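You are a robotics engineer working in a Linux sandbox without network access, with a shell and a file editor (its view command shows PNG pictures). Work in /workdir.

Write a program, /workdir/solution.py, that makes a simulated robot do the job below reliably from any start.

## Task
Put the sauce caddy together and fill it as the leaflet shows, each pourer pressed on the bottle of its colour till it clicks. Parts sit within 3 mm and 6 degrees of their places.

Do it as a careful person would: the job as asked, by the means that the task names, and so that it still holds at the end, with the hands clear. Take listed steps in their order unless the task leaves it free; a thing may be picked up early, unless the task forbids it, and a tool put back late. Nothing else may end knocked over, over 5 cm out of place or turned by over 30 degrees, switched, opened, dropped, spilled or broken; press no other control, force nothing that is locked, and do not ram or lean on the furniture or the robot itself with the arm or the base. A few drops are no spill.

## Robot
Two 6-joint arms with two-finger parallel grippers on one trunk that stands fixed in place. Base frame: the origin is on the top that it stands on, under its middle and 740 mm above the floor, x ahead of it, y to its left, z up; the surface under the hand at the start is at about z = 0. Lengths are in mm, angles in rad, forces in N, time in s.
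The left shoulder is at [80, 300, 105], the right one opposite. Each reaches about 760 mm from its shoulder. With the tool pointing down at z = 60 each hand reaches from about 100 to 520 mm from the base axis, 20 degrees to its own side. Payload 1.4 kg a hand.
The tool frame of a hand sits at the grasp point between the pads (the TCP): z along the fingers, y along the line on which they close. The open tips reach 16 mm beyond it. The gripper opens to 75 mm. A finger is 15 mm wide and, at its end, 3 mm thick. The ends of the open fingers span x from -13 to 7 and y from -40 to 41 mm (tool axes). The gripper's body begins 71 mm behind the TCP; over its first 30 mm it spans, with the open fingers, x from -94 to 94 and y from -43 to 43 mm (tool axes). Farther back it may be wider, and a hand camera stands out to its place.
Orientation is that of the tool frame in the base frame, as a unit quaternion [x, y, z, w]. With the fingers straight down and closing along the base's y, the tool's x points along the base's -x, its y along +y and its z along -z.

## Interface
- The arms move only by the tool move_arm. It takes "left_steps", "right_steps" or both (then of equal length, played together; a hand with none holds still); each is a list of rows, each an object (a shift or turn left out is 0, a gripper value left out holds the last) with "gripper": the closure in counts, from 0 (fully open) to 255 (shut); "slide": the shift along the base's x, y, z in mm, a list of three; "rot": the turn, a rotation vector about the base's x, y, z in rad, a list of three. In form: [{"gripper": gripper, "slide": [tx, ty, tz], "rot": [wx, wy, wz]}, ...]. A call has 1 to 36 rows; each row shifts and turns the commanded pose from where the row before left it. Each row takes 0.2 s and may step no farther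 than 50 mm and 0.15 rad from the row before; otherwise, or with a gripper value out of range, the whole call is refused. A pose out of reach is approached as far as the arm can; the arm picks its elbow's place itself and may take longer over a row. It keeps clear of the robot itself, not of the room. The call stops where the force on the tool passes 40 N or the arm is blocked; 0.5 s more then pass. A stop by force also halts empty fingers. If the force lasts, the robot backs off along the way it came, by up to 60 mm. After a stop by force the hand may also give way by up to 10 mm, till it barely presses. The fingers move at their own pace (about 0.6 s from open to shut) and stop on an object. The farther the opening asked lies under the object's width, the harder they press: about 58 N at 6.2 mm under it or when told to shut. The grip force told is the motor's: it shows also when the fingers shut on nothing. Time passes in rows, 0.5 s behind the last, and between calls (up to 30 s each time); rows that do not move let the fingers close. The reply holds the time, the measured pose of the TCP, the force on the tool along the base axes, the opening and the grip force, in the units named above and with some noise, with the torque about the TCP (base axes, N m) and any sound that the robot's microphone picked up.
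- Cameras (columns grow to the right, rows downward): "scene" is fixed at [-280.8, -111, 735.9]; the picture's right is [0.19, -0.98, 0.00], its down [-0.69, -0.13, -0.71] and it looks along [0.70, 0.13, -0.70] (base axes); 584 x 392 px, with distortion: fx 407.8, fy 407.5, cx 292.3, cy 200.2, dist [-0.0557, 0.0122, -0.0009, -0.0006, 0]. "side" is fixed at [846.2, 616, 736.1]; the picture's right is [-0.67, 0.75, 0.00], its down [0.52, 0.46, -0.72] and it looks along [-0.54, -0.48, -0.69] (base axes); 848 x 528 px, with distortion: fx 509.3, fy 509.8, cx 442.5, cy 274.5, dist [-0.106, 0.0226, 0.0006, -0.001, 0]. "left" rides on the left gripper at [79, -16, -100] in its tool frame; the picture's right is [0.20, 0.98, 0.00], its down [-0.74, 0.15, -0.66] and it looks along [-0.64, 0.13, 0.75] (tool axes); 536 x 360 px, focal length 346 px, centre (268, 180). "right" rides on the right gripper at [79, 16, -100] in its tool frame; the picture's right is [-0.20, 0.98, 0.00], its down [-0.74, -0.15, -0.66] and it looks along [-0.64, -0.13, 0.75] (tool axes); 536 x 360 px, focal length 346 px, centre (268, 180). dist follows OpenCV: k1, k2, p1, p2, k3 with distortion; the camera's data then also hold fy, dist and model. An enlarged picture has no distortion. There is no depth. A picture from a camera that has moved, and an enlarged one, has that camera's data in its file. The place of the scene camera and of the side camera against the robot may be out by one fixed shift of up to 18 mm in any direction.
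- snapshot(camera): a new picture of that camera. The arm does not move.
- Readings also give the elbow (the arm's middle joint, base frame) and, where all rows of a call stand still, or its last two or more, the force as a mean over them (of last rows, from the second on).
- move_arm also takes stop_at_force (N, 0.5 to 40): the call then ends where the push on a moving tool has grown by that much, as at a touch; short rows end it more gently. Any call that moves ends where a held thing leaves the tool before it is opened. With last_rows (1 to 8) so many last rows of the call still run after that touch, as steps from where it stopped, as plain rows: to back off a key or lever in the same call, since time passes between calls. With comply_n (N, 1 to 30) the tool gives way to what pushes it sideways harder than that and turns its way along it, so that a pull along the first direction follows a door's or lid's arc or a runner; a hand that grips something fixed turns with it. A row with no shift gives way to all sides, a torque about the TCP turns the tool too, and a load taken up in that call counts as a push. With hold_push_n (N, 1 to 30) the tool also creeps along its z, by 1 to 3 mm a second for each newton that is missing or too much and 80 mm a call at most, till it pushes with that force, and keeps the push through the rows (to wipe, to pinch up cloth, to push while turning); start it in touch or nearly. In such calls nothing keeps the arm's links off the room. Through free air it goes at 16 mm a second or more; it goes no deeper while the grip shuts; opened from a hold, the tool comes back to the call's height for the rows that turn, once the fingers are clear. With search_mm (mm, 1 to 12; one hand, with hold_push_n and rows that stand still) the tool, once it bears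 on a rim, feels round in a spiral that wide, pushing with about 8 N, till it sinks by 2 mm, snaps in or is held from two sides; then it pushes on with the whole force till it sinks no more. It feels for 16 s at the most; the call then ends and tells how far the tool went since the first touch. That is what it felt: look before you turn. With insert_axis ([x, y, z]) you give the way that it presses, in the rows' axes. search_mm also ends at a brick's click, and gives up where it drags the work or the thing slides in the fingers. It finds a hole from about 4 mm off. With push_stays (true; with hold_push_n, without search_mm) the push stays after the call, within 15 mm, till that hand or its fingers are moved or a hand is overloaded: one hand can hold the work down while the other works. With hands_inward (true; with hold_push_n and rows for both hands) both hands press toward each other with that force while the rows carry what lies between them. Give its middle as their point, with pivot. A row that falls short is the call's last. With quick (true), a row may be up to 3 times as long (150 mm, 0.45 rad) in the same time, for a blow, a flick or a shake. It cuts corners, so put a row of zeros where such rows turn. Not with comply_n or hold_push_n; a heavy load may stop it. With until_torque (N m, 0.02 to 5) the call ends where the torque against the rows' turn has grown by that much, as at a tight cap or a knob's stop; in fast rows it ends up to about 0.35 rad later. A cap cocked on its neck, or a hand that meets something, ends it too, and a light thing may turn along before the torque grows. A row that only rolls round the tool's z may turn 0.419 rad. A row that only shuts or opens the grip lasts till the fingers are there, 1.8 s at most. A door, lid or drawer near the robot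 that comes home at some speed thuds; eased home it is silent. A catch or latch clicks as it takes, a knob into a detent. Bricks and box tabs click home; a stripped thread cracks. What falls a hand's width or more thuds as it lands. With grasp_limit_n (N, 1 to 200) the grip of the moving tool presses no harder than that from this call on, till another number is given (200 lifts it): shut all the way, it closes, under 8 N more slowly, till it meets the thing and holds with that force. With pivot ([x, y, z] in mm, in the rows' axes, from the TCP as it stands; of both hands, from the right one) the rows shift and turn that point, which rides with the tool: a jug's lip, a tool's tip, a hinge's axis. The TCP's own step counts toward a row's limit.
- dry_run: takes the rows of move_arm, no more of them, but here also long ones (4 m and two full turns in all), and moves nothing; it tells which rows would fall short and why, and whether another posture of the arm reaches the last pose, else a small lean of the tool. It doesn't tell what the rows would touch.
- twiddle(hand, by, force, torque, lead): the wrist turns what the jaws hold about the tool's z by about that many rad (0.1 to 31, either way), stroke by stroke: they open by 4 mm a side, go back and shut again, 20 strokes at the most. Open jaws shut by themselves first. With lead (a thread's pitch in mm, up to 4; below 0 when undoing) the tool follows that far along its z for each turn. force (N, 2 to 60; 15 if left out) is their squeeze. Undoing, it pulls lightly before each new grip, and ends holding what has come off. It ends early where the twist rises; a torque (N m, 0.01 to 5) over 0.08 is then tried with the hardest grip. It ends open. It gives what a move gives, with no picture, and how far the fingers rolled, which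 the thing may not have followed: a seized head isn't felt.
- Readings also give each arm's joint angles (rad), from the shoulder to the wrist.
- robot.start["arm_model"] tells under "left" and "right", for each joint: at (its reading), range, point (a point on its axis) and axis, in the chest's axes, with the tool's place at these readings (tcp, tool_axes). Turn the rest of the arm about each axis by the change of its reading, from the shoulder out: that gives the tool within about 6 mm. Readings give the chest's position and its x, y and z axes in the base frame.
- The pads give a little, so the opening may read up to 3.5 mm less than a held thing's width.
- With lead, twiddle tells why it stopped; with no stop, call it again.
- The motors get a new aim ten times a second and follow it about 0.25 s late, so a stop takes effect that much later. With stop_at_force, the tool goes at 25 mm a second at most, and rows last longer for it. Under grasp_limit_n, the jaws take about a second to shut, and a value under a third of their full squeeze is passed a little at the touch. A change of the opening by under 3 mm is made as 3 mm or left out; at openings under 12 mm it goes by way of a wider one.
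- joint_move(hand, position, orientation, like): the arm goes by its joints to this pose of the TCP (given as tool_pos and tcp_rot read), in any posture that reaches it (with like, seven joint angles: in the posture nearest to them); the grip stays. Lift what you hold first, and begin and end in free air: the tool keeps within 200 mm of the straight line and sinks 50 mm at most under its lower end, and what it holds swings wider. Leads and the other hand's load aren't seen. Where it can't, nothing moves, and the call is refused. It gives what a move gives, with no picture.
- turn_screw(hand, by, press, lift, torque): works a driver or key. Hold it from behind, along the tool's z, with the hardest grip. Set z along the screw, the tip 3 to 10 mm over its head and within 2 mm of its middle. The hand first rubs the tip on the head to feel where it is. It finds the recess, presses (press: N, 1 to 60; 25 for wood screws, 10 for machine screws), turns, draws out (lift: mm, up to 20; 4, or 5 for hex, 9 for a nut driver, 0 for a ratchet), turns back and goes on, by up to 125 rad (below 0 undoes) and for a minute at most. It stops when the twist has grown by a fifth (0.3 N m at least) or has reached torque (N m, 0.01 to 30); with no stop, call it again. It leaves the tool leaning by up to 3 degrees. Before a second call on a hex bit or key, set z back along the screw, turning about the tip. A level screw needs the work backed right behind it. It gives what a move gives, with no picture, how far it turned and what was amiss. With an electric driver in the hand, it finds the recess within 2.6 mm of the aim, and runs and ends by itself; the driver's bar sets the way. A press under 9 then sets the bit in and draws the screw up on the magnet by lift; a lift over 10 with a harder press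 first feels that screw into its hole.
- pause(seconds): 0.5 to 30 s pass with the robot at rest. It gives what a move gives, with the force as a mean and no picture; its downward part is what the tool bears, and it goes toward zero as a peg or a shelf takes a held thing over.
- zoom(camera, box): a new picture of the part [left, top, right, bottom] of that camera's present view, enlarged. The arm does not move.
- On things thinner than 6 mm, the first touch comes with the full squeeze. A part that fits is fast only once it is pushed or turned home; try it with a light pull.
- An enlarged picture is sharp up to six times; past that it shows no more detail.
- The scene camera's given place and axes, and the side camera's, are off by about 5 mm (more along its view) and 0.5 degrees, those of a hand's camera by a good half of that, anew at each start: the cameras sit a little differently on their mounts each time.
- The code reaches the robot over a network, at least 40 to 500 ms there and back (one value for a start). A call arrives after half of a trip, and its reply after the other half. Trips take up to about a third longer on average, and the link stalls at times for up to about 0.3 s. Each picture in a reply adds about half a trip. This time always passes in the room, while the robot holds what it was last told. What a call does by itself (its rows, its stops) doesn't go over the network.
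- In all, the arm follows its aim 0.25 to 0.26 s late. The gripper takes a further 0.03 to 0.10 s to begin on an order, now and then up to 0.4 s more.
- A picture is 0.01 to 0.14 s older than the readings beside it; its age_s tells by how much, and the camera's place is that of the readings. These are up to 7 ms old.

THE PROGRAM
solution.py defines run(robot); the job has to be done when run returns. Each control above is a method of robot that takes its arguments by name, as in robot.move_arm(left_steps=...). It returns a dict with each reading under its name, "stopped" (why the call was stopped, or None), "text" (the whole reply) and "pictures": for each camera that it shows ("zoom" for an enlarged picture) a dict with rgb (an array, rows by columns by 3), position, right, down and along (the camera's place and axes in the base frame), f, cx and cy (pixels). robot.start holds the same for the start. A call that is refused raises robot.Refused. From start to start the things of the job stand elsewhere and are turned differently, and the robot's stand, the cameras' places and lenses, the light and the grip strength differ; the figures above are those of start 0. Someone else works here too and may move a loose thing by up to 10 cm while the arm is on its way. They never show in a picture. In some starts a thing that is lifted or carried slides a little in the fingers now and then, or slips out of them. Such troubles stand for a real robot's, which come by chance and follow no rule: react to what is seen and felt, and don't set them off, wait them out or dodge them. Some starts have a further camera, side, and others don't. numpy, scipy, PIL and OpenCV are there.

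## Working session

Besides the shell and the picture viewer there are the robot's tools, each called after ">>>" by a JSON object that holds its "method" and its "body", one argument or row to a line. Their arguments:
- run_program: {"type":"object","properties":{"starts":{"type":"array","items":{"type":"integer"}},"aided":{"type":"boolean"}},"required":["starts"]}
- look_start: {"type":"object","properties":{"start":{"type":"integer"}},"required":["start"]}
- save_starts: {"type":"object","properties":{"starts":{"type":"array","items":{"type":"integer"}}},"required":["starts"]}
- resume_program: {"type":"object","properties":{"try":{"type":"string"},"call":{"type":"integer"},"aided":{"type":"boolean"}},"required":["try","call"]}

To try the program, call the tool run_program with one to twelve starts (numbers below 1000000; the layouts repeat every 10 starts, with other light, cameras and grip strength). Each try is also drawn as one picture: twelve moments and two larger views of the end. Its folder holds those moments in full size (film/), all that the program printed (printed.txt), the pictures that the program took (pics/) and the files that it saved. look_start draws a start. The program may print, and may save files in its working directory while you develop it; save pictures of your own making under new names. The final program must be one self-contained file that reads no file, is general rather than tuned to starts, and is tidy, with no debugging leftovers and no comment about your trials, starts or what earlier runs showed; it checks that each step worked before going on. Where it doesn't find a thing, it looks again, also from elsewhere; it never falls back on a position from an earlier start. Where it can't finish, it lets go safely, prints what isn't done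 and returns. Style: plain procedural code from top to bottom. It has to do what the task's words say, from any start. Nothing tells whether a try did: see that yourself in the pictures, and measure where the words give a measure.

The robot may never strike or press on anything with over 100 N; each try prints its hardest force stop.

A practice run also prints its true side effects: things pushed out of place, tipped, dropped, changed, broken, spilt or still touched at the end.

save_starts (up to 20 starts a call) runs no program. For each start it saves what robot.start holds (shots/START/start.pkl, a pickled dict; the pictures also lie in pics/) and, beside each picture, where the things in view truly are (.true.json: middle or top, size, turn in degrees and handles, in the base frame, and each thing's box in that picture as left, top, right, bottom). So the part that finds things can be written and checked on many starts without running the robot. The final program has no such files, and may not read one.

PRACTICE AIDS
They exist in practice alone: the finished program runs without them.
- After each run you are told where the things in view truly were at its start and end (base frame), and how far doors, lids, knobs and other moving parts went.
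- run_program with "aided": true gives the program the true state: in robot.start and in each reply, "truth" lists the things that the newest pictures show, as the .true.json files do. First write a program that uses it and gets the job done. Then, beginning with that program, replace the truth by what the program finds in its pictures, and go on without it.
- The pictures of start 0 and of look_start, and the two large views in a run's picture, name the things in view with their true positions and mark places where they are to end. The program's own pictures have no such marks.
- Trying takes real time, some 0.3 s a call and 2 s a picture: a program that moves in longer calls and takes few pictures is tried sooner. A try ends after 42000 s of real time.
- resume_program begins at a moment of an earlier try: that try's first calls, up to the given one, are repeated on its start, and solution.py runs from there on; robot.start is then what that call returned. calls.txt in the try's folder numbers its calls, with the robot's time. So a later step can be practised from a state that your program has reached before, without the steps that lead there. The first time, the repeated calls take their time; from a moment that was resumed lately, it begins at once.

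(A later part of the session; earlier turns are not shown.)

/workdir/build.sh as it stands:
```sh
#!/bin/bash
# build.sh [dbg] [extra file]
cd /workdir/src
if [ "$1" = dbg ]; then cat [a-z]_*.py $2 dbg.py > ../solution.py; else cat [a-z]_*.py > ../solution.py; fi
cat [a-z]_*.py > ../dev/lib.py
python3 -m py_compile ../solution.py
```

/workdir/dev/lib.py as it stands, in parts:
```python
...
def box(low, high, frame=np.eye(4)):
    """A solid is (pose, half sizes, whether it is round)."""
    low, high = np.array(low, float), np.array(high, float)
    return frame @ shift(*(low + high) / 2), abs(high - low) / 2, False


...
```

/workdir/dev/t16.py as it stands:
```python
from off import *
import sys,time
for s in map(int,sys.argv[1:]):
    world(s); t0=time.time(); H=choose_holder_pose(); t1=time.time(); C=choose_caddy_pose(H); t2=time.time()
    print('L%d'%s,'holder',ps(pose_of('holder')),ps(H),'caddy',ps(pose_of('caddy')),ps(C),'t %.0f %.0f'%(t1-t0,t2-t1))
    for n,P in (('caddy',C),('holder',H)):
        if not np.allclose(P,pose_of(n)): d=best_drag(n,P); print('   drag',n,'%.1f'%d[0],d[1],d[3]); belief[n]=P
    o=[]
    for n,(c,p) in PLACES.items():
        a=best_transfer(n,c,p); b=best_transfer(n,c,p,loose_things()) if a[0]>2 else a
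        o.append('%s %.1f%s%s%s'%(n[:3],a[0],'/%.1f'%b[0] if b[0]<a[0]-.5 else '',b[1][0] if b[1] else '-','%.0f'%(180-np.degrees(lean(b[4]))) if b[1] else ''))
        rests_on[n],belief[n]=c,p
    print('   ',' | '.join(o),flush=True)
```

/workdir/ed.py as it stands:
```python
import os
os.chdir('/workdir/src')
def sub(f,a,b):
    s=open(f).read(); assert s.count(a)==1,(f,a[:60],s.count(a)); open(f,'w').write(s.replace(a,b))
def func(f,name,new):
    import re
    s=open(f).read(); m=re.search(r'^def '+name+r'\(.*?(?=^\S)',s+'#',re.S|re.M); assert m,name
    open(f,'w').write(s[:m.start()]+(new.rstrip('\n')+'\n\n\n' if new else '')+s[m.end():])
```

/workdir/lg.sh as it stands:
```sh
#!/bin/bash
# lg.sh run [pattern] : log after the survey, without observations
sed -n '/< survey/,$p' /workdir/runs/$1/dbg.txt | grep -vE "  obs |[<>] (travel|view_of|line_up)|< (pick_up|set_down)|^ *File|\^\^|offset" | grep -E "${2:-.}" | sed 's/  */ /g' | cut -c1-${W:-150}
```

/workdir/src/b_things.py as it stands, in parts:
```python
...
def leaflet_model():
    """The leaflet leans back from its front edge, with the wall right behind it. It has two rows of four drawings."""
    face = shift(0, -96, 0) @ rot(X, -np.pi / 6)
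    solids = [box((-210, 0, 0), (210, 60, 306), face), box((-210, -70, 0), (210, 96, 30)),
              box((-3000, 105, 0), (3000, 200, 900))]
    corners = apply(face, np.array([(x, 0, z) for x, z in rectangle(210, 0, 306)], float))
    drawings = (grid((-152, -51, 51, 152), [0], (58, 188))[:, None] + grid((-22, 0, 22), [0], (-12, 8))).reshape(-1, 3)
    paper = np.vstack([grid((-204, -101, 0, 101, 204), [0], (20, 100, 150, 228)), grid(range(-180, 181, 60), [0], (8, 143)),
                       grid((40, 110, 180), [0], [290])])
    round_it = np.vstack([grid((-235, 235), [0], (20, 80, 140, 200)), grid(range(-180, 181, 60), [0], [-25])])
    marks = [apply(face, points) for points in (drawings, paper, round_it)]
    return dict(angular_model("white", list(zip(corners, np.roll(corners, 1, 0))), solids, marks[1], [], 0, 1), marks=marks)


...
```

```bash
cd /workdir && cat > e_tmp.py <<'E'
from ed import *
sub('b_things.py','box((-3000, 105, 0), (3000, 200, 900))','box((-3000, 92, 0), (3000, 200, 900))')
E
python3 e_tmp.py && ./build.sh dbg && cd dev && (timeout 560 python3 t16.py 0 1 2 3 4 > /tmp/a.txt 2>&1 & timeout 560 python3 t16.py 5 6 7 8 9 > /tmp/b.txt 2>&1; wait; cat /tmp/a.txt /tmp/b.txt)
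```

```text
L0 holder (537,388,-157) (537,388,-157) caddy (515,100,48) (359,177,27) t 0 20
   drag caddy 0.4 left []
    fir 0.5l10 | sec 0.5l10 | han 0.8l20 | red 1.2l30 | blu 0.7l10 | yel 0.8l10 | red 0.7l10 | blu 0.9l10 | yel 1.1l10 | chi 0.9l10 | pep 1.0l0 | too 1.0l10
L1 holder (732,-108,166) (637,-148,-177) caddy (453,-60,30) (361,-104,46) t 2 13
   drag caddy 0.3 right []
   drag holder 2.1 right []
    fir 1.8r35 | sec 2.0r35 | han 1.5r35 | red 0.7r0 | blu 0.9r0 | yel 0.8r10 | red 0.9r20 | blu 1.9l40 | yel 0.9r20 | chi 0.8r0 | pep 3.4r20 | too 1.0r10
L2 holder (535,435,-153) (535,435,-153) caddy (334,119,121) (334,119,121) t 0 5
    fir 0.6l10 | sec 0.6l15 | han 0.8l20 | red 1.0l10 | blu 1.2l0 | yel 0.9l10 | red 0.9l20 | blu 0.7l10 | yel 0.9l20 | chi 0.8l10 | pep 1.1l0 | too 0.8l0
L3 holder (701,34,166) (701,34,166) caddy (437,26,-89) (405,-104,-146) t 1 14
   drag caddy 0.3 right []
    fir inf/3.4l55 | sec inf/3.5l55 | han 4.7r65 | red 1.7r10 | blu 1.0r10 | yel 0.5r0 | red 1.8r20 | blu 1.6r10 | yel 0.8r10 | chi 1.7l30 | pep 1.4r10 | too 1.0r0
L4 holder (633,59,176) (633,59,176) caddy (404,-106,50) (340,-80,83) t 2 17
   drag caddy 0.2 right []
    fir 1.8l30 | sec 1.9l40 | han 2.7l45 | red 1.3r30 | blu 0.7r0 | yel 0.7r10 | red 0.7r10 | blu 0.9r10 | yel 0.8l20 | chi 0.9r0 | pep 1.2r10 | too 1.5l10
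L5 holder (662,112,-158) (627,112,-175) caddy (428,27,-177) (428,27,-177) t 2 14
   drag holder 0.8 left []
    fir 1.2l30 | sec 1.6l35 | han 2.3l45 | red 2.0r20 | blu 2.5r20 | yel 0.9l10 | red 1.9l30 | blu 2.5r40 | yel 0.9r20 | chi 2.1l20 | pep 1.6l10 | too 1.7r20
L6 holder (525,431,-146) (525,431,-146) caddy (455,135,41) (385,193,14) t 0 18
   drag caddy 0.2 left []
    fir 0.5l10 | sec 0.6l10 | han 0.8l20 | red 0.6l0 | blu 3.1l50 | yel 0.7l10 | red 0.8l10 | blu 0.8l10 | yel 1.6l30 | chi 0.8l0 | pep 1.1l10 | too inf-
L7 holder (717,22,173) (622,62,156) caddy (401,-17,173) (401,-17,173) t 3 4
   drag holder 1.8 left []
    fir 1.6l35 | sec 1.8l30 | han 1.8l40 | red 2.1r40 | blu 2.8r20 | yel 0.7l10 | red 1.5r30 | blu 1.2r20 | yel 1.3l20 | chi 2.0l20 | pep 1.7l10 | too 1.2r10
L8 holder (605,399,-139) (605,399,-139) caddy (293,331,-14) (293,331,-14) t 0 4
    fir 0.8l20 | sec 1.1l25 | han 2.1l40 | red 1.6l30 | blu 1.8l10 | yel 0.5l10 | red 0.9l10 | blu 1.4l20 | yel 0.6l10 | chi 1.0l0 | pep 1.8l20 | too 1.2l10
L9 holder (564,-134,172) (564,-134,172) caddy (360,129,-56) (311,126,-84) t 0 15
   drag caddy 0.1 left []
    fir 1.2r30 | sec 0.7r20 | han 1.0r25 | red 1.8l30 | blu 1.0l10 | yel 0.9r20 | red 0.6l10 | blu 0.8l10 | yel 0.8l20 | chi 2.3l40 | pep 0.9l0 | too 1.4l20
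```

>>> {"method": "run_program", "body": {
  "starts": [45,49,56,60,61,62,63,64,67,68],
  "aided": true
}}

```text
start 45: the program ran to its end; ended at 1211 s after 917 calls; force stops 0; side effects: none; picture: runs/020_start45/film.png
truly, at the start (base frame, mm): caddy middle [428.0, 27.0, 23.0], turned -177.0 degrees; divider middle [640.0, 167.0, 25.0], turned -158.0 degrees; divider middle [662.0, 112.0, 25.0], turned -158.0 degrees; handle board middle [685.0, 56.0, 80.0], turned -158.0 degrees; soy bottle middle [289.0, -153.0, 52.0], turned -91.0 degrees; vinegar bottle middle [190.0, -256.0, 52.0], turned 95.0 degrees; oil bottle middle [201.0, -113.0, 52.0], turned 130.0 degrees; chilli pot middle [235.0, 41.0, 39.0], turned -162.0 degrees; pepper shaker middle [88.0, 87.0, 39.0], turned -136.0 degrees; toothpick pot middle [283.0, -57.0, 35.0], turned -60.0 degrees; red pourer middle [316.0, 301.0, 15.0], turned 126.0 degrees; blue pourer middle [410.0, 210.0, 15.0], turned -11.0 degrees; yellow pourer middle [204.0, -50.0, 15.0], turned 98.0 degrees; leaflet middle [567.0, -286.0, 133.0], turned -172.0 degrees; divider holder middle [662.0, 112.0, 9.0], turned -158.0 degrees
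truly, at the end (base frame, mm): caddy middle [429.0, 26.0, 23.0], turned -177.0 degrees; divider middle [458.0, 28.0, 26.0], turned 93.0 degrees; divider middle [400.0, 24.0, 26.0], turned 93.0 degrees; handle board middle [429.0, 26.0, 81.0], turned -177.0 degrees; soy bottle middle [488.0, 1.0, 58.0], turned -98.0 degrees; vinegar bottle middle [432.0, -2.0, 58.0], turned 109.0 degrees; oil bottle middle [374.0, -8.0, 58.0], turned 154.0 degrees; chilli pot middle [486.0, 59.0, 45.0], turned -118.0 degrees; pepper shaker middle [427.0, 55.0, 45.0], turned -72.0 degrees; toothpick pot middle [370.0, 52.0, 41.0], turned -56.0 degrees; red pourer middle [488.0, 1.0, 112.0], turned 40.0 degrees; blue pourer middle [432.0, -2.0, 112.0], turned -38.0 degrees; yellow pourer middle [374.0, -8.0, 112.0], turned 82.0 degrees
The caddy is put together and filled.

start 49: the program ran to its end; ended at 923 s after 662 calls; force stops 0; side effects: none; picture: runs/020_start49/film.png
truly, at the start (base frame, mm): caddy middle [360.0, 129.0, 23.0], turned -56.0 degrees; divider middle [573.0, -75.0, 25.0], turned 172.0 degrees; divider middle [564.0, -134.0, 25.0], turned 172.0 degrees; handle board middle [556.0, -194.0, 80.0], turned 172.0 degrees; soy bottle middle [247.0, -195.0, 52.0], turned -156.0 degrees; vinegar bottle middle [65.0, -136.0, 52.0], turned -40.0 degrees; oil bottle middle [261.0, -118.0, 52.0], turned 24.0 degrees; chilli pot middle [-17.0, -217.0, 39.0], turned -143.0 degrees; pepper shaker middle [161.0, -56.0, 39.0], turned -10.0 degrees; toothpick pot middle [359.0, -107.0, 35.0], turned 80.0 degrees; red pourer middle [190.0, 109.0, 15.0], turned 178.0 degrees; blue pourer middle [143.0, 215.0, 15.0], turned -14.0 degrees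; yellow pourer middle [294.0, -56.0, 15.0], turned 6.0 degrees; leaflet middle [352.0, -403.0, 133.0], turned 177.0 degrees; divider holder middle [564.0, -134.0, 9.0], turned 172.0 degrees
truly, at the end (base frame, mm): caddy middle [309.0, 74.0, 23.0], turned -86.0 degrees; divider middle [308.0, 104.0, 26.0], turned -177.0 degrees; divider middle [311.0, 45.0, 26.0], turned -177.0 degrees; handle board middle [310.0, 74.0, 81.0], turned -86.0 degrees; soy bottle middle [335.0, 134.0, 58.0], turned 178.0 degrees; vinegar bottle middle [340.0, 76.0, 58.0], turned 44.0 degrees; oil bottle middle [342.0, 18.0, 58.0], turned 28.0 degrees; chilli pot middle [278.0, 131.0, 45.0], turned -90.0 degrees; pepper shaker middle [279.0, 74.0, 45.0], turned 14.0 degrees; toothpick pot middle [284.0, 13.0, 41.0], turned 113.0 degrees; red pourer middle [335.0, 134.0, 112.0], turned -169.0 degrees; blue pourer middle [340.0, 76.0, 112.0], turned -10.0 degrees; yellow pourer middle [342.0, 18.0, 112.0], turned 31.0 degrees; leaflet middle [352.0, -403.0, 133.0], turned 177.0 degrees
The caddy is put together and filled.

start 56: the program ran to its end; ended at 333 s after 338 calls; force stops 0; side effects: none; picture: runs/020_start56/film.png
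truly, at the start (base frame, mm): caddy middle [455.0, 135.0, 23.0], turned 41.0 degrees; divider middle [491.0, 481.0, 25.0], turned -146.0 degrees; divider middle [525.0, 431.0, 25.0], turned -146.0 degrees; handle board middle [558.0, 381.0, 80.0], turned -146.0 degrees; soy bottle middle [146.0, 165.0, 52.0], turned -23.0 degrees; vinegar bottle middle [348.0, -230.0, 52.0], turned 59.0 degrees; oil bottle middle [172.0, -4.0, 52.0], turned 85.0 degrees; chilli pot middle [211.0, 58.0, 39.0], turned 53.0 degrees; pepper shaker middle [380.0, 323.0, 39.0], turned 126.0 degrees; toothpick pot middle [455.0, -185.0, 35.0], turned 93.0 degrees; red pourer middle [66.0, 147.0, 15.0], turned -40.0 degrees; blue pourer middle [345.0, 28.0, 15.0], turned -77.0 degrees; yellow pourer middle [420.0, -123.0, 15.0], turned 139.0 degrees; divider holder middle [525.0, 431.0, 9.0], turned -146.0 degrees; leaflet middle [689.0, -2.0, 133.0], turned -143.0 degrees
truly, at the end (base frame, mm): caddy middle [404.0, 164.0, 23.0], turned -39.0 degrees; divider middle [381.0, 183.0, 26.0], turned -129.0 degrees; divider middle [427.0, 146.0, 26.0], turned -129.0 degrees; handle board middle [559.0, 381.0, 80.0], turned -146.0 degrees; soy bottle middle [146.0, 165.0, 52.0], turned -23.0 degrees; vinegar bottle middle [348.0, -230.0, 52.0], turned 59.0 degrees; oil bottle middle [172.0, -4.0, 52.0], turned 85.0 degrees; chilli pot middle [211.0, 58.0, 39.0], turned 53.0 degrees; pepper shaker middle [380.0, 323.0, 39.0], turned 126.0 degrees; toothpick pot middle [455.0, -185.0, 35.0], turned 93.0 degrees; red pourer middle [66.0, 147.0, 15.0], turned -40.0 degrees; blue pourer middle [345.0, 28.0, 15.0], turned -77.0 degrees; yellow pourer middle [420.0, -123.0, 15.0], turned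 139.0 degrees
Gave up: the second divider or its place was not found
Not done: second divider, handle board, red bottle, blue bottle, yellow bottle, red pourer, blue pourer, yellow pourer, chilli pot, pepper shaker, toothpick pot

start 60: the program ran to its end; ended at 1000 s after 898 calls; force stops 0; side effects: none; picture: runs/020_start60/film.png
truly, at the start (base frame, mm): caddy middle [515.0, 100.0, 23.0], turned 48.0 degrees; divider middle [514.0, 443.0, 25.0], turned -157.0 degrees; divider middle [537.0, 388.0, 25.0], turned -157.0 degrees; handle board middle [560.0, 333.0, 80.0], turned -157.0 degrees; soy bottle middle [426.0, -61.0, 52.0], turned 59.0 degrees; vinegar bottle middle [196.0, -35.0, 52.0], turned 80.0 degrees; oil bottle middle [136.0, -142.0, 52.0], turned -58.0 degrees; chilli pot middle [23.0, 153.0, 39.0], turned -118.0 degrees; pepper shaker middle [165.0, 55.0, 39.0], turned -43.0 degrees; toothpick pot middle [301.0, 27.0, 35.0], turned -32.0 degrees; red pourer middle [290.0, 288.0, 15.0], turned -61.0 degrees; blue pourer middle [153.0, 206.0, 15.0], turned -45.0 degrees; yellow pourer middle [342.0, -16.0, 15.0], turned -40.0 degrees; divider holder middle [537.0, 388.0, 9.0], turned -157.0 degrees; leaflet middle [610.0, -106.0, 133.0], turned -135.0 degrees
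truly, at the end (base frame, mm): caddy middle [370.0, 202.0, 23.0], turned 39.0 degrees; divider middle [347.0, 184.0, 26.0], turned 129.0 degrees; divider middle [392.0, 221.0, 26.0], turned 129.0 degrees; handle board middle [370.0, 203.0, 81.0], turned -141.0 degrees; soy bottle middle [305.0, 187.0, 58.0], turned 98.0 degrees; vinegar bottle middle [351.0, 225.0, 58.0], turned 139.0 degrees; oil bottle middle [396.0, 263.0, 58.0], turned 12.0 degrees; chilli pot middle [342.0, 142.0, 45.0], turned -46.0 degrees; pepper shaker middle [388.0, 179.0, 45.0], turned -4.0 degrees; toothpick pot middle [434.0, 215.0, 41.0], turned 7.0 degrees; red pourer middle [305.0, 187.0, 112.0], turned -103.0 degrees; blue pourer middle [351.0, 225.0, 112.0], turned 3.0 degrees; yellow pourer middle [396.0, 263.0, 112.0], turned 19.0 degrees
The caddy is put together and filled.

start 61: the program ran to its end; ended at 629 s after 368 calls; force stops 0; side effects: none; picture: runs/020_start61/film.png
truly, at the start (base frame, mm): caddy middle [453.0, -60.0, 23.0], turned 30.0 degrees; divider middle [747.0, -49.0, 25.0], turned 166.0 degrees; divider middle [732.0, -108.0, 25.0], turned 166.0 degrees; handle board middle [717.0, -166.0, 80.0], turned 166.0 degrees; soy bottle middle [89.0, -8.0, 52.0], turned -177.0 degrees; vinegar bottle middle [249.0, 49.0, 52.0], turned -118.0 degrees; oil bottle middle [201.0, -106.0, 52.0], turned -159.0 degrees; chilli pot middle [273.0, -204.0, 39.0], turned -128.0 degrees; pepper shaker middle [365.0, 96.0, 39.0], turned 12.0 degrees; toothpick pot middle [71.0, -101.0, 35.0], turned -26.0 degrees; red pourer middle [272.0, 159.0, 15.0], turned 152.0 degrees; blue pourer middle [544.0, 77.0, 15.0], turned 118.0 degrees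; yellow pourer middle [272.0, -36.0, 15.0], turned 123.0 degrees; leaflet middle [514.0, -360.0, 133.0], turned -178.0 degrees; divider holder middle [732.0, -108.0, 9.0], turned 166.0 degrees
truly, at the end (base frame, mm): caddy middle [405.0, -32.0, 23.0], turned 3.0 degrees; divider middle [641.0, -83.0, 25.0], turned -177.0 degrees; divider middle [643.0, -143.0, 25.0], turned -177.0 degrees; handle board middle [729.0, -205.0, 79.0], turned -177.0 degrees; soy bottle middle [89.0, -8.0, 52.0], turned -177.0 degrees; vinegar bottle middle [249.0, 49.0, 52.0], turned -118.0 degrees; oil bottle middle [201.0, -106.0, 52.0], turned -159.0 degrees; chilli pot middle [273.0, -204.0, 39.0], turned -128.0 degrees; pepper shaker middle [365.0, 96.0, 39.0], turned 12.0 degrees; toothpick pot middle [71.0, -101.0, 35.0], turned -26.0 degrees; red pourer middle [272.0, 159.0, 15.0], turned 152.0 degrees; blue pourer middle [544.0, 77.0, 15.0], turned 118.0 degrees; yellow pourer middle [272.0, -36.0, 15.0], turned 123.0 degrees
Gave up: the first divider is not where it was
Not done: first divider, second divider, handle board, red bottle, blue bottle, yellow bottle, red pourer, blue pourer, yellow pourer, chilli pot, pepper shaker, toothpick pot

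start 62: the program ran to its end; ended at 828 s after 743 calls; force stops 0; side effects: none; picture: runs/020_start62/film.png
truly, at the start (base frame, mm): caddy middle [334.0, 119.0, 23.0], turned 121.0 degrees; divider middle [508.0, 488.0, 25.0], turned -153.0 degrees; divider middle [535.0, 435.0, 25.0], turned -153.0 degrees; handle board middle [562.0, 381.0, 80.0], turned -153.0 degrees; soy bottle middle [436.0, 13.0, 52.0], turned 124.0 degrees; vinegar bottle middle [53.0, -70.0, 52.0], turned -40.0 degrees; oil bottle middle [455.0, 277.0, 52.0], turned 172.0 degrees; chilli pot middle [246.0, 28.0, 39.0], turned 139.0 degrees; pepper shaker middle [178.0, -92.0, 39.0], turned 116.0 degrees; toothpick pot middle [255.0, 328.0, 35.0], turned 64.0 degrees; red pourer middle [158.0, -10.0, 15.0], turned -81.0 degrees; blue pourer middle [348.0, 323.0, 15.0], turned 151.0 degrees; yellow pourer middle [351.0, -93.0, 15.0], turned 53.0 degrees; leaflet middle [567.0, -70.0, 133.0], turned -137.0 degrees; divider holder middle [535.0, 435.0, 9.0], turned -153.0 degrees
truly, at the end (base frame, mm): caddy middle [335.0, 120.0, 23.0], turned 122.0 degrees; divider middle [350.0, 95.0, 26.0], turned -148.0 degrees; divider middle [318.0, 145.0, 26.0], turned -148.0 degrees; handle board middle [334.0, 120.0, 81.0], turned 122.0 degrees; soy bottle middle [339.0, 54.0, 58.0], turned 125.0 degrees; vinegar bottle middle [310.0, 104.0, 58.0], turned -168.0 degrees; oil bottle middle [279.0, 155.0, 58.0], turned 134.0 degrees; chilli pot middle [389.0, 86.0, 45.0], turned -179.0 degrees; pepper shaker middle [359.0, 136.0, 45.0], turned 128.0 degrees; toothpick pot middle [329.0, 186.0, 41.0], turned 56.0 degrees; red pourer middle [339.0, 54.0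, 112.0], turned -80.0 degrees; blue pourer middle [310.0, 104.0, 112.0], turned 92.0 degrees; yellow pourer middle [279.0, 155.0, 112.0], turned 84.0 degrees
The caddy is put together and filled.

start 63: the program ran to its end; ended at 873 s after 690 calls; force stops 0; side effects: none; picture: runs/020_start63/film.png
truly, at the start (base frame, mm): caddy middle [437.0, 26.0, 23.0], turned -89.0 degrees; divider middle [715.0, 93.0, 25.0], turned 166.0 degrees; divider middle [701.0, 34.0, 25.0], turned 166.0 degrees; handle board middle [686.0, -24.0, 80.0], turned 166.0 degrees; soy bottle middle [306.0, -21.0, 52.0], turned 30.0 degrees; vinegar bottle middle [316.0, 73.0, 52.0], turned 111.0 degrees; oil bottle middle [211.0, -113.0, 52.0], turned -89.0 degrees; chilli pot middle [384.0, 201.0, 39.0], turned -35.0 degrees; pepper shaker middle [232.0, 119.0, 39.0], turned -113.0 degrees; toothpick pot middle [21.0, -151.0, 35.0], turned -124.0 degrees; red pourer middle [1.0, 92.0, 15.0], turned -65.0 degrees; blue pourer middle [160.0, 131.0, 15.0], turned 91.0 degrees; yellow pourer middle [185.0, 4.0, 15.0], turned -152.0 degrees; leaflet middle [354.0, -351.0, 133.0], turned -174.0 degrees; divider holder middle [701.0, 34.0, 9.0], turned 166.0 degrees
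truly, at the end (base frame, mm): caddy middle [344.0, -68.0, 23.0], turned -157.0 degrees; divider middle [371.0, -57.0, 26.0], turned 113.0 degrees; divider middle [317.0, -80.0, 26.0], turned 113.0 degrees; handle board middle [344.0, -68.0, 81.0], turned -157.0 degrees; soy bottle middle [409.0, -73.0, 58.0], turned 4.0 degrees; vinegar bottle middle [355.0, -96.0, 58.0], turned 35.0 degrees; oil bottle middle [300.0, -119.0, 58.0], turned -106.0 degrees; chilli pot middle [384.0, 201.0, 39.0], turned -35.0 degrees; pepper shaker middle [334.0, 124.0, 39.0], turned -103.0 degrees; toothpick pot middle [21.0, -151.0, 35.0], turned -124.0 degrees; red pourer middle [1.0, 92.0, 15.0], turned -65.0 degrees; blue pourer middle [160.0, 131.0, 15.0], turned 91.0 degrees; yellow pourer middle [185.0, 4.0, 15.0], turned -152.0 degrees; leaflet middle [354.0, -351.0, 133.0], turned -174.0 degrees
Gave up: the fingers missed the red pourer
Not done: red pourer, blue pourer, yellow pourer, chilli pot, pepper shaker, toothpick pot

start 64: the program ran to its end; ended at 955 s after 749 calls; force stops 0; side effects: none; picture: runs/020_start64/film.png
truly, at the start (base frame, mm): caddy middle [404.0, -106.0, 23.0], turned 50.0 degrees; divider middle [637.0, 119.0, 25.0], turned 176.0 degrees; divider middle [633.0, 59.0, 25.0], turned 176.0 degrees; handle board middle [629.0, -1.0, 80.0], turned 176.0 degrees; soy bottle middle [28.0, 104.0, 52.0], turned -68.0 degrees; vinegar bottle middle [242.0, -210.0, 52.0], turned -19.0 degrees; oil bottle middle [213.0, -121.0, 52.0], turned -84.0 degrees; chilli pot middle [190.0, 15.0, 39.0], turned 32.0 degrees; pepper shaker middle [46.0, -101.0, 39.0], turned -23.0 degrees; toothpick pot middle [347.0,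 115.0, 35.0], turned -76.0 degrees; red pourer middle [258.0, 86.0, 15.0], turned -36.0 degrees; blue pourer middle [179.0, 78.0, 15.0], turned -166.0 degrees; yellow pourer middle [489.0, 119.0, 15.0], turned 116.0 degrees; leaflet middle [521.0, -377.0, 133.0], turned -176.0 degrees; divider holder middle [633.0, 59.0, 9.0], turned 176.0 degrees
truly, at the end (base frame, mm): caddy middle [307.0, -87.0, 23.0], turned 84.0 degrees; divider middle [304.0, -116.0, 26.0], turned 174.0 degrees; divider middle [309.0, -57.0, 26.0], turned 174.0 degrees; handle board middle [307.0, -87.0, 81.0], turned 84.0 degrees; soy bottle middle [272.0, -143.0, 58.0], turned 107.0 degrees; vinegar bottle middle [277.0, -82.0, 58.0], turned -143.0 degrees; oil bottle middle [283.0, -26.0, 58.0], turned -79.0 degrees; chilli pot middle [330.0, -147.0, 45.0], turned -34.0 degrees; pepper shaker middle [335.0, -89.0, 45.0], turned -68.0 degrees; toothpick pot middle [342.0, -31.0, 41.0], turned -91.0 degrees; red pourer middle [272.0, -143.0, 112.0], turned -51.0 degrees; blue pourer middle [277.0, -82.0, 112.0], turned 179.0 degrees; yellow pourer middle [283.0, -26.0, 112.0], turned 100.0 degrees
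The caddy is put together and filled.

start 67: the program ran to its end; ended at 1217 s after 1081 calls; force stops 0; side effects: none; picture: runs/020_start67/film.png
truly, at the start (base frame, mm): caddy middle [401.0, -17.0, 23.0], turned 173.0 degrees; divider middle [725.0, 81.0, 25.0], turned 173.0 degrees; divider middle [717.0, 22.0, 25.0], turned 173.0 degrees; handle board middle [710.0, -38.0, 80.0], turned 173.0 degrees; soy bottle middle [575.0, -59.0, 52.0], turned -152.0 degrees; vinegar bottle middle [-64.0, -125.0, 52.0], turned -42.0 degrees; oil bottle middle [348.0, 111.0, 52.0], turned 15.0 degrees; chilli pot middle [181.0, -169.0, 39.0], turned -90.0 degrees; pepper shaker middle [117.0, -83.0, 39.0], turned -52.0 degrees; toothpick pot middle [204.0, 13.0, 35.0], turned -160.0 degrees; red pourer middle [53.0, 99.0, 15.0], turned 154.0 degrees; blue pourer middle [371.0, -143.0, 15.0], turned -154.0 degrees; yellow pourer middle [357.0, 223.0, 15.0], turned -7.0 degrees; leaflet middle [428.0, -352.0, 133.0], turned 178.0 degrees; divider holder middle [717.0, 22.0, 9.0], turned 173.0 degrees
truly, at the end (base frame, mm): caddy middle [402.0, -18.0, 23.0], turned 173.0 degrees; divider middle [431.0, -22.0, 26.0], turned 83.0 degrees; divider middle [373.0, -15.0, 26.0], turned 83.0 degrees; handle board middle [402.0, -18.0, 81.0], turned 173.0 degrees; soy bottle middle [456.0, -55.0, 58.0], turned -89.0 degrees; vinegar bottle middle [397.0, -46.0, 58.0], turned -129.0 degrees; oil bottle middle [340.0, -41.0, 58.0], turned -13.0 degrees; chilli pot middle [463.0, 2.0, 45.0], turned -58.0 degrees; pepper shaker middle [405.0, 9.0, 45.0], turned 1.0 degrees; toothpick pot middle [347.0, 18.0, 41.0], turned -168.0 degrees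; red pourer middle [456.0, -55.0, 112.0], turned 86.0 degrees; blue pourer middle [397.0, -46.0, 112.0], turned -151.0 degrees; yellow pourer middle [340.0, -41.0, 112.0], turned -54.0 degrees; leaflet middle [428.0, -352.0, 133.0], turned 178.0 degrees
The caddy is put together and filled.

start 68: the program ran to its end; ended at 909 s after 724 calls; force stops 0; side effects: none; picture: runs/020_start68/film.png
truly, at the start (base frame, mm): caddy middle [293.0, 331.0, 23.0], turned -14.0 degrees; divider middle [566.0, 444.0, 25.0], turned -139.0 degrees; divider middle [605.0, 399.0, 25.0], turned -139.0 degrees; handle board middle [645.0, 354.0, 80.0], turned -139.0 degrees; soy bottle middle [185.0, -228.0, 52.0], turned 48.0 degrees; vinegar bottle middle [400.0, -38.0, 52.0], turned -152.0 degrees; oil bottle middle [390.0, 84.0, 52.0], turned -141.0 degrees; chilli pot middle [241.0, 0.0, 39.0], turned 52.0 degrees; pepper shaker middle [446.0, 29.0, 39.0], turned 134.0 degrees; toothpick pot middle [470.0, 131.0, 35.0], turned -105.0 degrees; red pourer middle [170.0, 98.0, 15.0], turned -116.0 degrees; blue pourer middle [345.0, -130.0, 15.0], turned 115.0 degrees; yellow pourer middle [268.0, 137.0, 15.0], turned 103.0 degrees; divider holder middle [605.0, 399.0, 9.0], turned -139.0 degrees; leaflet middle [584.0, -125.0, 133.0], turned -136.0 degrees
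truly, at the end (base frame, mm): caddy middle [297.0, 330.0, 23.0], turned -14.0 degrees; divider middle [268.0, 338.0, 26.0], turned -104.0 degrees; divider middle [326.0, 323.0, 26.0], turned -104.0 degrees; handle board middle [298.0, 331.0, 81.0], turned 166.0 degrees; soy bottle middle [246.0, 373.0, 58.0], turned 74.0 degrees; vinegar bottle middle [304.0, 360.0, 58.0], turned -4.0 degrees; oil bottle middle [362.0, 345.0, 58.0], turned -86.0 degrees; chilli pot middle [233.0, 316.0, 45.0], turned 128.0 degrees; pepper shaker middle [291.0, 302.0, 45.0], turned -179.0 degrees; toothpick pot middle [346.0, 287.0, 41.0], turned -148.0 degrees; red pourer middle [246.0, 373.0, 112.0], turned -30.0 degrees; blue pourer middle [304.0, 360.0, 112.0], turned -118.0 degrees; yellow pourer middle [362.0, 345.0, 112.0], turned 149.0 degrees
The caddy is put together and filled.
```

```bash
cd /workdir && for s in 45 49 56 60 61 62 63 64 67 68; do echo "== $s"; ./lg.sh 020_start$s 'SETBACK|JUMP|SCORE|INSPECT|lose|leant' | head -22; done
```

```text
== 45
 693 JUMP red bottle [-5. 4. 3.] on caddy at [486.0, 2.0, 61.0] tilt 3
 694 JUMP red bottle [ 3.3 -0.2 -4.4] on left at [486.0, 2.0, 59.0] tilt 3
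 941 JUMP blue bottle [-4. -4. 2.] on caddy at [429.0, -4.0, 60.0] tilt 2
1204 INSPECT [] [0.2 0.2 0.6 1.8 1.6 1.5 0. 0. 0. 0.9 0.5 0.8]
1211 SCORE fir 0.6 sec 0.6 han 0.0 red 2.0 blu 2.1 yel 2.8 red 2.1 blu 2.1 yel 2.8 chi 0.6 pep 0.6 too 1.5
== 49
 339 JUMP handle board [ 4.7 -3.2 1. ] on right at [313.0, 70.0, 135.0] tilt 0
 651 JUMP blue bottle [-0.3 1.2 -5.1] on left at [340.0, 76.0, 59.0] tilt 0
 751 SETBACK the fingers missed the chilli pot
 916 INSPECT [] [0.6 0.6 0.7 0.8 0.6 0.8 0. 0. 0. 0.8 2.2 0.3]
 922 SCORE fir 1.2 sec 0.4 han 1.0 red 1.1 blu 1.6 yel 1.0 red 1.2 blu 1.7 yel 1.1 chi 2.6 pep 2.1 too 0.3
== 56
 267 JUMP second divider [ 0.2 0.1 -33.6] on left at [427.0, 146.0, 26.0] tilt 0
 267 SETBACK the second divider slipped out
 267 > lose second divider
 267 < lose None cpu 0.0
 273 SETBACK the second divider or its place was not found
 273 SETBACK the second divider or its place was not found
 273 SETBACK the second divider or its place was not found
 273 SETBACK the second divider or its place was not found
 273 SETBACK the second divider or its place was not found
 273 SETBACK the second divider or its place was not found
 273 SETBACK the second divider or its place was not found
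 273 SETBACK the second divider or its place was not found
 273 SETBACK the second divider or its place was not found
 273 SETBACK the second divider or its place was not found
 273 SETBACK the second divider or its place was not found
 273 SCORE fir 0.4 han 266.7 red 238.2 blu 423.6 yel 334.0 red 334.6 blu 201.9 yel 293.7 chi 176.1 pep 182.1 too 290.0
== 60
 799 JUMP chilli pot [-17.1 -5.3 -29.6] on left at [21.0, 149.0, 39.0] tilt 0
 799 SETBACK no way for the chilli pot
 800 JUMP chilli pot [ -0. 0.6 -50. ] on left at [21.0, 149.0, 39.0] tilt 0
 810 JUMP chilli pot [-310.7 18.5 19.8] on left at [21.0, 149.0, 39.0] tilt 0
 813 JUMP chilli pot [ 2.9 -7.4 7.2] on left at [21.0, 149.0, 39.0] tilt 0
 819 JUMP chilli pot [ 0.4 -0.1 41.3] on left at [21.0, 149.0, 39.0] tilt 0
 819 SETBACK the chilli pot slipped out
 819 > lose chilli pot
 819 < lose None cpu 0.0
 838 JUMP chilli pot [320.9 -7.9 11.4] on None at [21.0, 149.0, 39.0] tilt 0
 933 JUMP toothpick pot [ 4.6 -1.7 -4.5] on caddy at [435.0, 215.0, 41.0] tilt 0
 994 INSPECT [] [0.5 0.1 1. 1. 0.3 1.3 0. 0. 0. 1.1 0.4 1.2]
1000 SCORE fir 0.6 sec 1.0 han 1.0 red 1.0 blu 0.4 yel 1.6 red 1.1 blu 0.7 yel 1.7 chi 0.7 pep 0.6 too 1.3
== 61
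 331 JUMP first divider [ 5.4 1.2 -1. ] on holder at [639.0, -143.0, 25.0] tilt 0
 333 JUMP handle board [18. 1. 0.] on holder at [670.0, -208.0, 80.0] tilt 6
 335 SETBACK the fingers missed the first divider
 355 JUMP chilli pot [ 8.2 0.9 -0.4] on None at [273.0, -204.0, 39.0] tilt 0
 355 JUMP yellow bottle [ 8.4 -1.4 -0.1] on None at [201.0, -106.0, 52.0] tilt 0
 365 JUMP handle board [39. 2. 0.] on holder at [709.0, -206.0, 80.0] tilt 7
 368 SETBACK the fingers missed the first divider
 388 JUMP first divider [-13.8 2.3 -0.1] on holder at [643.0, -143.0, 25.0] tilt 0
 396 JUMP first divider [-16.5 -3.5 -1.8] on holder at [643.0, -143.0, 25.0] tilt 0
 399 JUMP handle board [20. 1. -1.] on holder at [729.0, -205.0, 79.0] tilt 6
 402 SETBACK the fingers missed the first divider
 418 JUMP first divider [-16.3 -3.9 -2.4] on holder at [643.0, -143.0, 25.0] tilt 0
 423 SETBACK the first divider is not where it was
 449 SETBACK the first divider is not where it was
 474 SETBACK the first divider is not where it was
 501 SETBACK the first divider is not where it was
 522 JUMP chilli pot [-3.6 -4.3 -5.4] on None at [273.0, -204.0, 39.0] tilt 0
 526 SETBACK the first divider is not where it was
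 550 SETBACK the first divider is not where it was
 573 SETBACK the first divider is not where it was
 597 SETBACK the first divider is not where it was
 621 SETBACK the first divider is not where it was
== 62
 821 INSPECT [] [0.4 0.5 0.4 0.6 1.1 0.9 0. 0. 0. 1.4 0.9 0.3]
 828 SCORE fir 0.6 sec 1.4 han 1.0 red 2.3 blu 0.4 yel 0.7 red 2.3 blu 0.6 yel 0.8 chi 2.3 pep 1.1 too 0.4
== 63
 271 JUMP first divider [-0.5 5.3 -0.5] on left at [371.0, -53.0, 80.0] tilt 2
 610 SETBACK the fingers missed the red pourer
 634 SETBACK the fingers missed the red pourer
 658 SETBACK the fingers missed the red pourer
 681 SETBACK the fingers missed the red pourer
 706 SETBACK the fingers missed the red pourer
 729 SETBACK the fingers missed the red pourer
 753 SETBACK the fingers missed the red pourer
 777 SETBACK the fingers missed the red pourer
 799 SETBACK the fingers missed the red pourer
 821 SETBACK the fingers missed the red pourer
 844 SETBACK the fingers missed the red pourer
 867 SETBACK the fingers missed the red pourer
 873 SCORE fir 0.5 sec 0.5 han 0.0 red 1.2 blu 1.0 yel 1.5 red 451.2 blu 314.5 yel 194.8 chi 218.9 pep 165.0 too 271.6
== 64
 511 SETBACK the fingers missed the yellow bottle
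 696 JUMP blue bottle [-4. 3. 1.] on caddy at [276.0, -79.0, 59.0] tilt 1
 948 INSPECT [] [0.4 0.2 0.8 0.8 1.7 0.8 0. 0. 0. 1. 0.4 0.2]
 954 SCORE fir 0.3 sec 1.3 han 0.0 red 0.6 blu 2.0 yel 1.1 red 0.8 blu 2.1 yel 1.2 chi 1.8 pep 1.7 too 0.6
== 67
 666 JUMP red bottle [ 0. -6. 0.] on caddy at [457.0, -58.0, 58.0] tilt 2
 966 JUMP blue bottle [-1.9 3.4 -3.5] on right at [396.0, -48.0, 59.0] tilt 1
1046 JUMP yellow bottle [-6. -1. 1.] on caddy at [336.0, -42.0, 59.0] tilt 2
1211 INSPECT [] [0.2 0.2 0.5 0.5 1.4 0.6 0. 0. 0. 1.8 2. 0.4]
1217 SCORE fir 0.5 sec 0.7 han 0.0 red 1.1 blu 1.9 yel 0.9 red 1.2 blu 2.0 yel 1.1 chi 2.4 pep 2.4 too 0.5
== 68
 902 INSPECT [] [0.4 0.3 0.6 1.2 1.1 0.7 0. 0. 0. 0.1 1. 1.2]
 908 SCORE fir 0.9 sec 0.4 han 1.4 red 0.9 blu 1.4 yel 0.9 red 1.0 blu 1.5 yel 1.0 chi 0.5 pep 1.3 too 1.1
```

```bash
cd /workdir && W=200 ./lg.sh 020_start56 | awk '$1>=235 && $1<=275' | head -50; echo; W=200 ./lg.sh 020_start60 | awk '$1>=775 && $1<=822' | head -50
```

```text
 236 gripped second divider width 5.2 force 54.7
 237 > lead_in second divider caddy
 256 lined second divider bel [ 0.1 -0.1 45.8] lean 0.1 true [ 0.1 -0.5 46. ] tilt 0 0 F [-0.8 0.5 -0.2]
 257 feel second divider bel [-0.3 -0.3 44.2] lean 0.1 true [ 0.1 0.5 44. ] tilt 0 0 F [ 0.6 -0.3 0.6]
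 258 feel second divider bel [-0.5 0.7 43.2] lean 0.0 true [ 0.1 0.5 43. ] tilt 0 0 F [ 1. -0.6 0.4]
 260 feel second divider bel [-0.4 0.4 41.1] lean 0.1 true [ 0.1 0.5 41. ] tilt 0 0 F [ 0.1 -0.3 0.2]
 261 feel second divider bel [-0.2 0.2 40.6] lean 0.2 true [ 0.1 0.5 40. ] tilt 0 0 F [-2.1 0.8 -1. ]
 262 feel second divider bel [-0.6 0.3 38.8] lean 0.2 true [ 0.1 0.5 39. ] tilt 0 0 F [ 1.4 -0.7 0.7]
 263 feel second divider bel [-0.5 0.2 36.8] lean 0.0 true [ 0.1 0.5 36. ] tilt 0 0 F [ 2. -0.8 0.3]
 264 feel second divider bel [-0. -0.2 36.8] lean 0.1 true [ 1.1 0.5 37. ] tilt 0 0 F [-2.4 0.9 -1.1]
 266 feel second divider bel [-0. 0.2 35.4] lean 0.1 true [ 0.1 0.5 35. ] tilt 0 0 F [ 1.2 -0.4 0.8]
 267 JUMP second divider [ 0.2 0.1 -33.6] on left at [427.0, 146.0, 26.0] tilt 0
 267 STOPPED stopped in row 3 (left hand): the held thing left the tool; the commanded pose is now the measured one
 267 feel second divider bel [-0.2 0.1 34. ] lean 0.1 true [ 0.1 0.5 -0. ] tilt 0 0 F [-0.1 -0.4 0.8]
 267 lowered second divider bel [-0.2 0.1 34. ] lean 0.1 true [ 0.1 0.5 -0. ] tilt 0 0 F [-0.1 -0.4 0.8]
 267 SETBACK the second divider slipped out
 267 > recover
 267 > lose second divider
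 267 < lose None cpu 0.0
 273 > still_there caddy
 273 < still_there True cpu 0.1
 273 > still_there holder
 273 < still_there True cpu 0.9
 273 > still_there chilli pot
 273 < still_there True cpu 0.4
 273 > still_there pepper shaker
 273 < still_there True cpu 0.3
 273 > still_there toothpick pot
 273 < still_there True cpu 0.2
 273 > still_there red bottle
 273 < still_there True cpu 0.1
 273 > still_there red pourer
 273 < still_there True cpu 0.2
 273 > still_there blue bottle
 273 < still_there True cpu 0.2
 273 > still_there blue pourer
 273 < still_there True cpu 0.2
 273 > still_there yellow bottle
 273 < still_there True cpu 0.1
 273 > still_there yellow pourer
 273 < still_there True cpu 0.1
 273 < recover None cpu 3.2
 273 SETBACK the second divider or its place was not found
 273 > recover
 273 > still_there caddy
 273 < still_there True cpu 0.1
 273 > still_there holder
 273 < still_there True cpu 1.1
 273 > still_there chilli pot
 273 < still_there True cpu 0.4

 775 placed yellow bottle bel [-0.9 0.9 -0. ] lean 0.2 true [-1.3 0.8 0.2] tilt 0 0
 775 plan chilli pot left cost 0.9 tilt 10 [ 0. 0. 60.]
 775 > pick_up chilli pot left
 796 gripped chilli pot width 43.5 force 34.2
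 797 > lead_in chilli pot caddy
 799 JUMP chilli pot [-17.1 -5.3 -29.6] on left at [21.0, 149.0, 39.0] tilt 0
 799 STOPPED stopped in row 5 (left hand): the held thing left the tool; the commanded pose is now the measured one
 799 SETBACK no way for the chilli pot
 799 > recover
 800 JUMP chilli pot [ -0. 0.6 -50. ] on left at [21.0, 149.0, 39.0] tilt 0
 800 > still_there caddy
 800 < still_there True cpu 0.1
 800 > still_there holder
 800 < still_there True cpu 0.1
 800 > still_there pepper shaker
 800 < still_there True cpu 0.3
 800 > still_there toothpick pot
 800 < still_there True cpu 0.3
 800 < recover None cpu 1.2
 800 > lead_in chilli pot caddy
 810 JUMP chilli pot [-310.7 18.5 19.8] on left at [21.0, 149.0, 39.0] tilt 0
 813 JUMP chilli pot [ 2.9 -7.4 7.2] on left at [21.0, 149.0, 39.0] tilt 0
 817 lined chilli pot bel [-0.3 -0.6 46.6] lean 0.5 true [-321.7 7. -6.2] tilt 0 0 F [-1.6 0.1 -0.7]
 819 JUMP chilli pot [ 0.4 -0.1 41.3] on left at [21.0, 149.0, 39.0] tilt 0
 819 lowered chilli pot bel [-0.7 -0.5 5.3] lean 0.5 true [-321.7 7. -6.2] tilt 0 0 F [ 0. -0.9 1.6]
 819 SETBACK the chilli pot slipped out
 819 > recover
 819 > lose chilli pot
 819 < lose None cpu 0.0
```

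```bash
cd /workdir && grep -nE "^ *(2[5-9][0-9]|3[0-3][0-9]) " runs/020_start61/dbg.txt | grep -vE "[<>] (travel|view_of)" | sed 's/  */ /g' | cut -c1-170 | head -70; grep -n "truth" runs/020_start61/dbg.txt | head -5
```

```text
565: 274 obs 57 right caddy OK sup 0.85 d2 5 n 247 step [-0.9 2. 0.8 0.1 -0.3 0.3] sig [2. 1.6 1.3]
566: 283 gripped caddy width 7.6 force 57.2
567: 294 obs 60 side caddy OK sup 0.73 d2 11 n 490 step [ 0.1 -1.1 -2.4 -0. 0.2 -0.8] sig [2.6 2.7 1.7]
568: 294 obs 58 right caddy OK sup 0.83 d2 9 n 250 step [-0.7 0. 1.2 0.1 -0.1 0.6] sig [1.1 1.4 1. ]
569: 294 obs 59 scene caddy OK sup 0.85 d2 11 n 227 step [-0.2 -0.6 0.2 -0.2 0. 0.3] sig [1. 1. 2.2]
570: 294 < drag None cpu 0.7
571: 294 truth caddy err [11.8 -9.1 -0. ] yaw 0.5 tilt 0
572: 294 > drag holder
573: 294 plan drag holder right cost 1.9 [] [-94.3 -40.2 0. 0. -0. 17.2]
576: 301 obs 61 right holder OK sup 0.76 d2 8 n 350 step [-3.8 -1.7 -0.5 -0.2 -0.2 0.1] sig [2.1 2.4 3.7]
577: 311 gripped holder width 16.2 force 56.8
578: 321 obs 64 side holder OK sup 0.71 d2 14 n 306 step [ 3. 5.5 5.8 -0. -0. -1.4] sig [2.1 2.7 2.1]
579: 321 obs 63 scene holder NO sup 0.76 d2 41 n 311 step [-3.4 0.2 0.7 0. 0. 0.4] sig [1.4 1.2 2.2]
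580: 321 obs 62 right holder OK sup 0.77 d2 9 n 375 step [-1.6 -2.9 -0.3 -0.2 -0. 0.2] sig [1.9 1.5 1.4]
581: 321 obs 64 side holder OK sup 0.71 d2 14 n 306 step [ 3.1 5.6 5.9 -0.1 -0. -1.4] sig [2.6 3.1 2.1]
582: 321 obs 63 scene holder NO sup 0.77 d2 40 n 311 step [-3.3 0. 0.5 0. 0. 0.4] sig [1.4 1.2 2.2]
583: 321 obs 62 right holder OK sup 0.77 d2 11 n 375 step [-1.4 -3.1 -0.1 -0.2 -0.1 0.2] sig [1.8 1.2 0.7]
584: 321 obs 64 side holder NO sup 0.74 d2 44 n 306 step [ 3.6 8.7 11.2 -0.1 0.4 -1.3] sig [5.4 5.7 2.1]
585: 321 obs 63 scene holder OK sup 0.78 d2 2 n 301 step [-2.4 3.6 1.9 -0.1 0.1 -0.7] sig [5.6 5.7 2.2]
586: 321 obs 62 right holder OK sup 0.78 d2 11 n 355 step [ 1.7 -3.5 -0.1 -0.1 -0.2 -0.3] sig [1.8 1.2 0.8]
587: 321 obs 64 side holder NO sup 0.80 d2 56 n 306 step [ 3.9 9.9 15. -1.3 0.8 -1.2] sig [12.2 12.3 2.4]
588: 321 obs 63 scene holder OK sup 0.76 d2 0 n 301 step [-1.6 2.8 0.8 -0.1 -0. -0.7] sig [12.2 12.3 2.5]
589: 321 obs 62 right holder OK sup 0.78 d2 9 n 356 step [ 1.7 -3.3 -0.2 -0.1 -0.1 -0.3] sig [1.9 1.3 1.3]
590: 321 < drag None cpu 2.7
591: 321 truth holder err [15.4 -9.5 -0.5] yaw 179.3 tilt 0
592: 321 plan first divider right cost 1.5 tilt 35 [-22. 0. 33.]
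593: 321 > pick_up first divider right
596: 327 obs 66 scene holder OK sup 0.73 d2 28 n 342 step [-2.4 -0.1 -0.4 0.1 0. 0.3] sig [1.4 1.2 2.1]
597: 327 obs 67 side holder NO sup 0.78 d2 67 n 311 step [ 2.5 8. 13.6 -0.2 0.1 -0.2] sig [0.5 1.3 2.1]
598: 327 obs 65 right holder OK sup 0.64 d2 7 n 170 step [-2.3 -0.4 -1.9 -0.1 0.3 0.1] sig [1. 1.2 1.3]
599: 327 obs 66 scene holder OK sup 0.72 d2 4 n 342 step [-2.7 0.2 -0.2 0. -0. 0.6] sig [2. 1.9 2.1]
600: 327 obs 67 side holder NO sup 0.78 d2 85 n 310 step [ 4.3 7.8 14.1 -0.2 0.1 -0.4] sig [0.7 1.3 2.1]
601: 327 obs 65 right holder OK sup 0.67 d2 9 n 165 step [-0.7 -0.1 -1.6 -0. 0.2 -0.2] sig [0.9 0.9 0.7]
602: 327 obs 66 scene holder OK sup 0.72 d2 1 n 342 step [-2.2 -0.3 -0.8 0.1 -0.2 0.5] sig [5.2 5.1 2.2]
603: 327 obs 67 side holder NO sup 0.79 d2 91 n 308 step [ 4.5 7.8 14.2 -0.6 0.3 -0.4] sig [0.8 1.3 2.1]
604: 327 obs 65 right holder OK sup 0.67 d2 7 n 163 step [-0.5 0.1 -1.6 -0.1 0.2 -0.2] sig [0.9 0.9 0.8]
605: 327 obs 66 scene holder OK sup 0.72 d2 0 n 342 step [-2.6 0.2 -0.3 0. -0.1 0.6] sig [12.1 12.1 2.4]
606: 327 obs 67 side holder NO sup 0.79 d2 87 n 308 step [ 4.4 7.1 13.6 -0.9 0.4 -0.4] sig [1. 1.4 2.3]
607: 327 obs 65 right holder OK sup 0.68 d2 5 n 163 step [-0.3 -0.1 -1.8 -0.1 0.2 -0.2] sig [1.1 1.1 1.3]
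608: 327 obs 67 side first divider OK sup 0.63 d2 23 n 154 step [-2. -5.4 -4.9 -2.9 0.2 0.3] sig [1.3 2.7 3.9]
609: 327 obs 65 right first divider OK sup 0.66 d2 8 n 166 step [ 0.1 1.4 0.6 0.3 0. -0.1] sig [0.9 0.6 0.7]
610: 327 obs 66 scene first divider NO sup 0.58 d2 30 n 146 step [-2.9 3.3 4.8 0.6 -0.6 -0.2] sig [2.3 2. 3.4]
611: 327 obs 67 side first divider OK sup 0.65 d2 25 n 154 step [-3.4 1.8 5.7 3.3 0. 0.3] sig [1.7 2.7 3.9]
612: 327 obs 65 right first divider OK sup 0.63 d2 9 n 167 step [ 0.6 1.5 0.1 -0.2 0. 0.1] sig [0.9 0.6 0.8]
613: 327 obs 66 scene first divider OK sup 0.64 d2 27 n 135 step [-1. 1. -1.6 0.1 0.4 0.2] sig [2.1 2.2 3. ]
614: 327 obs 67 side first divider OK sup 0.66 d2 12 n 154 step [-7.9 -3.3 -2.1 4.6 2.4 -0.8] sig [3.7 2.9 4.3]
615: 327 obs 65 right first divider OK sup 0.64 d2 21 n 167 step [ 0.6 1.9 0.1 -1.1 -0.2 0.4] sig [1. 1. 1.4]
616: 327 obs 66 scene first divider OK sup 0.65 d2 18 n 130 step [-0.3 1.6 -0.6 -0.2 -0.1 0.1] sig [2.2 2.2 2.9]
617: 327 obs 67 side first divider OK sup 0.66 d2 6 n 154 step [18.4 -2.8 -1.5 4.4 0.9 -0.5] sig [8.5 3.6 6.2]
618: 327 obs 65 right first divider OK sup 0.66 d2 24 n 176 step [ 1.2 3.5 4.1 -1.6 -0.5 0.2] sig [1. 1.8 2.5]
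619: 327 obs 66 scene first divider NO sup 0.62 d2 31 n 145 step [ 2. 0.3 -3.6 0.1 0.2 0.1] sig [2.6 2.5 3.4]
620: 331 JUMP first divider [ 5.4 1.2 -1. ] on holder at [639.0, -143.0, 25.0] tilt 0
621: 333 JUMP handle board [18. 1. 0.] on holder at [670.0, -208.0, 80.0] tilt 6
622: 333 STOPPED stopped in row 7 (right hand): touch
623: 333 gripped first divider width 28.3 force 0.2
624: 335 SETBACK the fingers missed the first divider
625: 335 > recover
16:  10    truth caddy err [-4.7 -4.4 -0. ] yaw 0.1 tilt 0
171: 128    truth red bottle err [-14.9   1.1   0. ]  tilt 0
182: 128    truth blue bottle err [-4.8  4.5  0. ]  tilt 0
217: 128    truth yellow bottle err [10.1 -7.  -0. ]  tilt 0
227: 128    truth red pourer err [3.8 1.  0. ]  tilt 0
```

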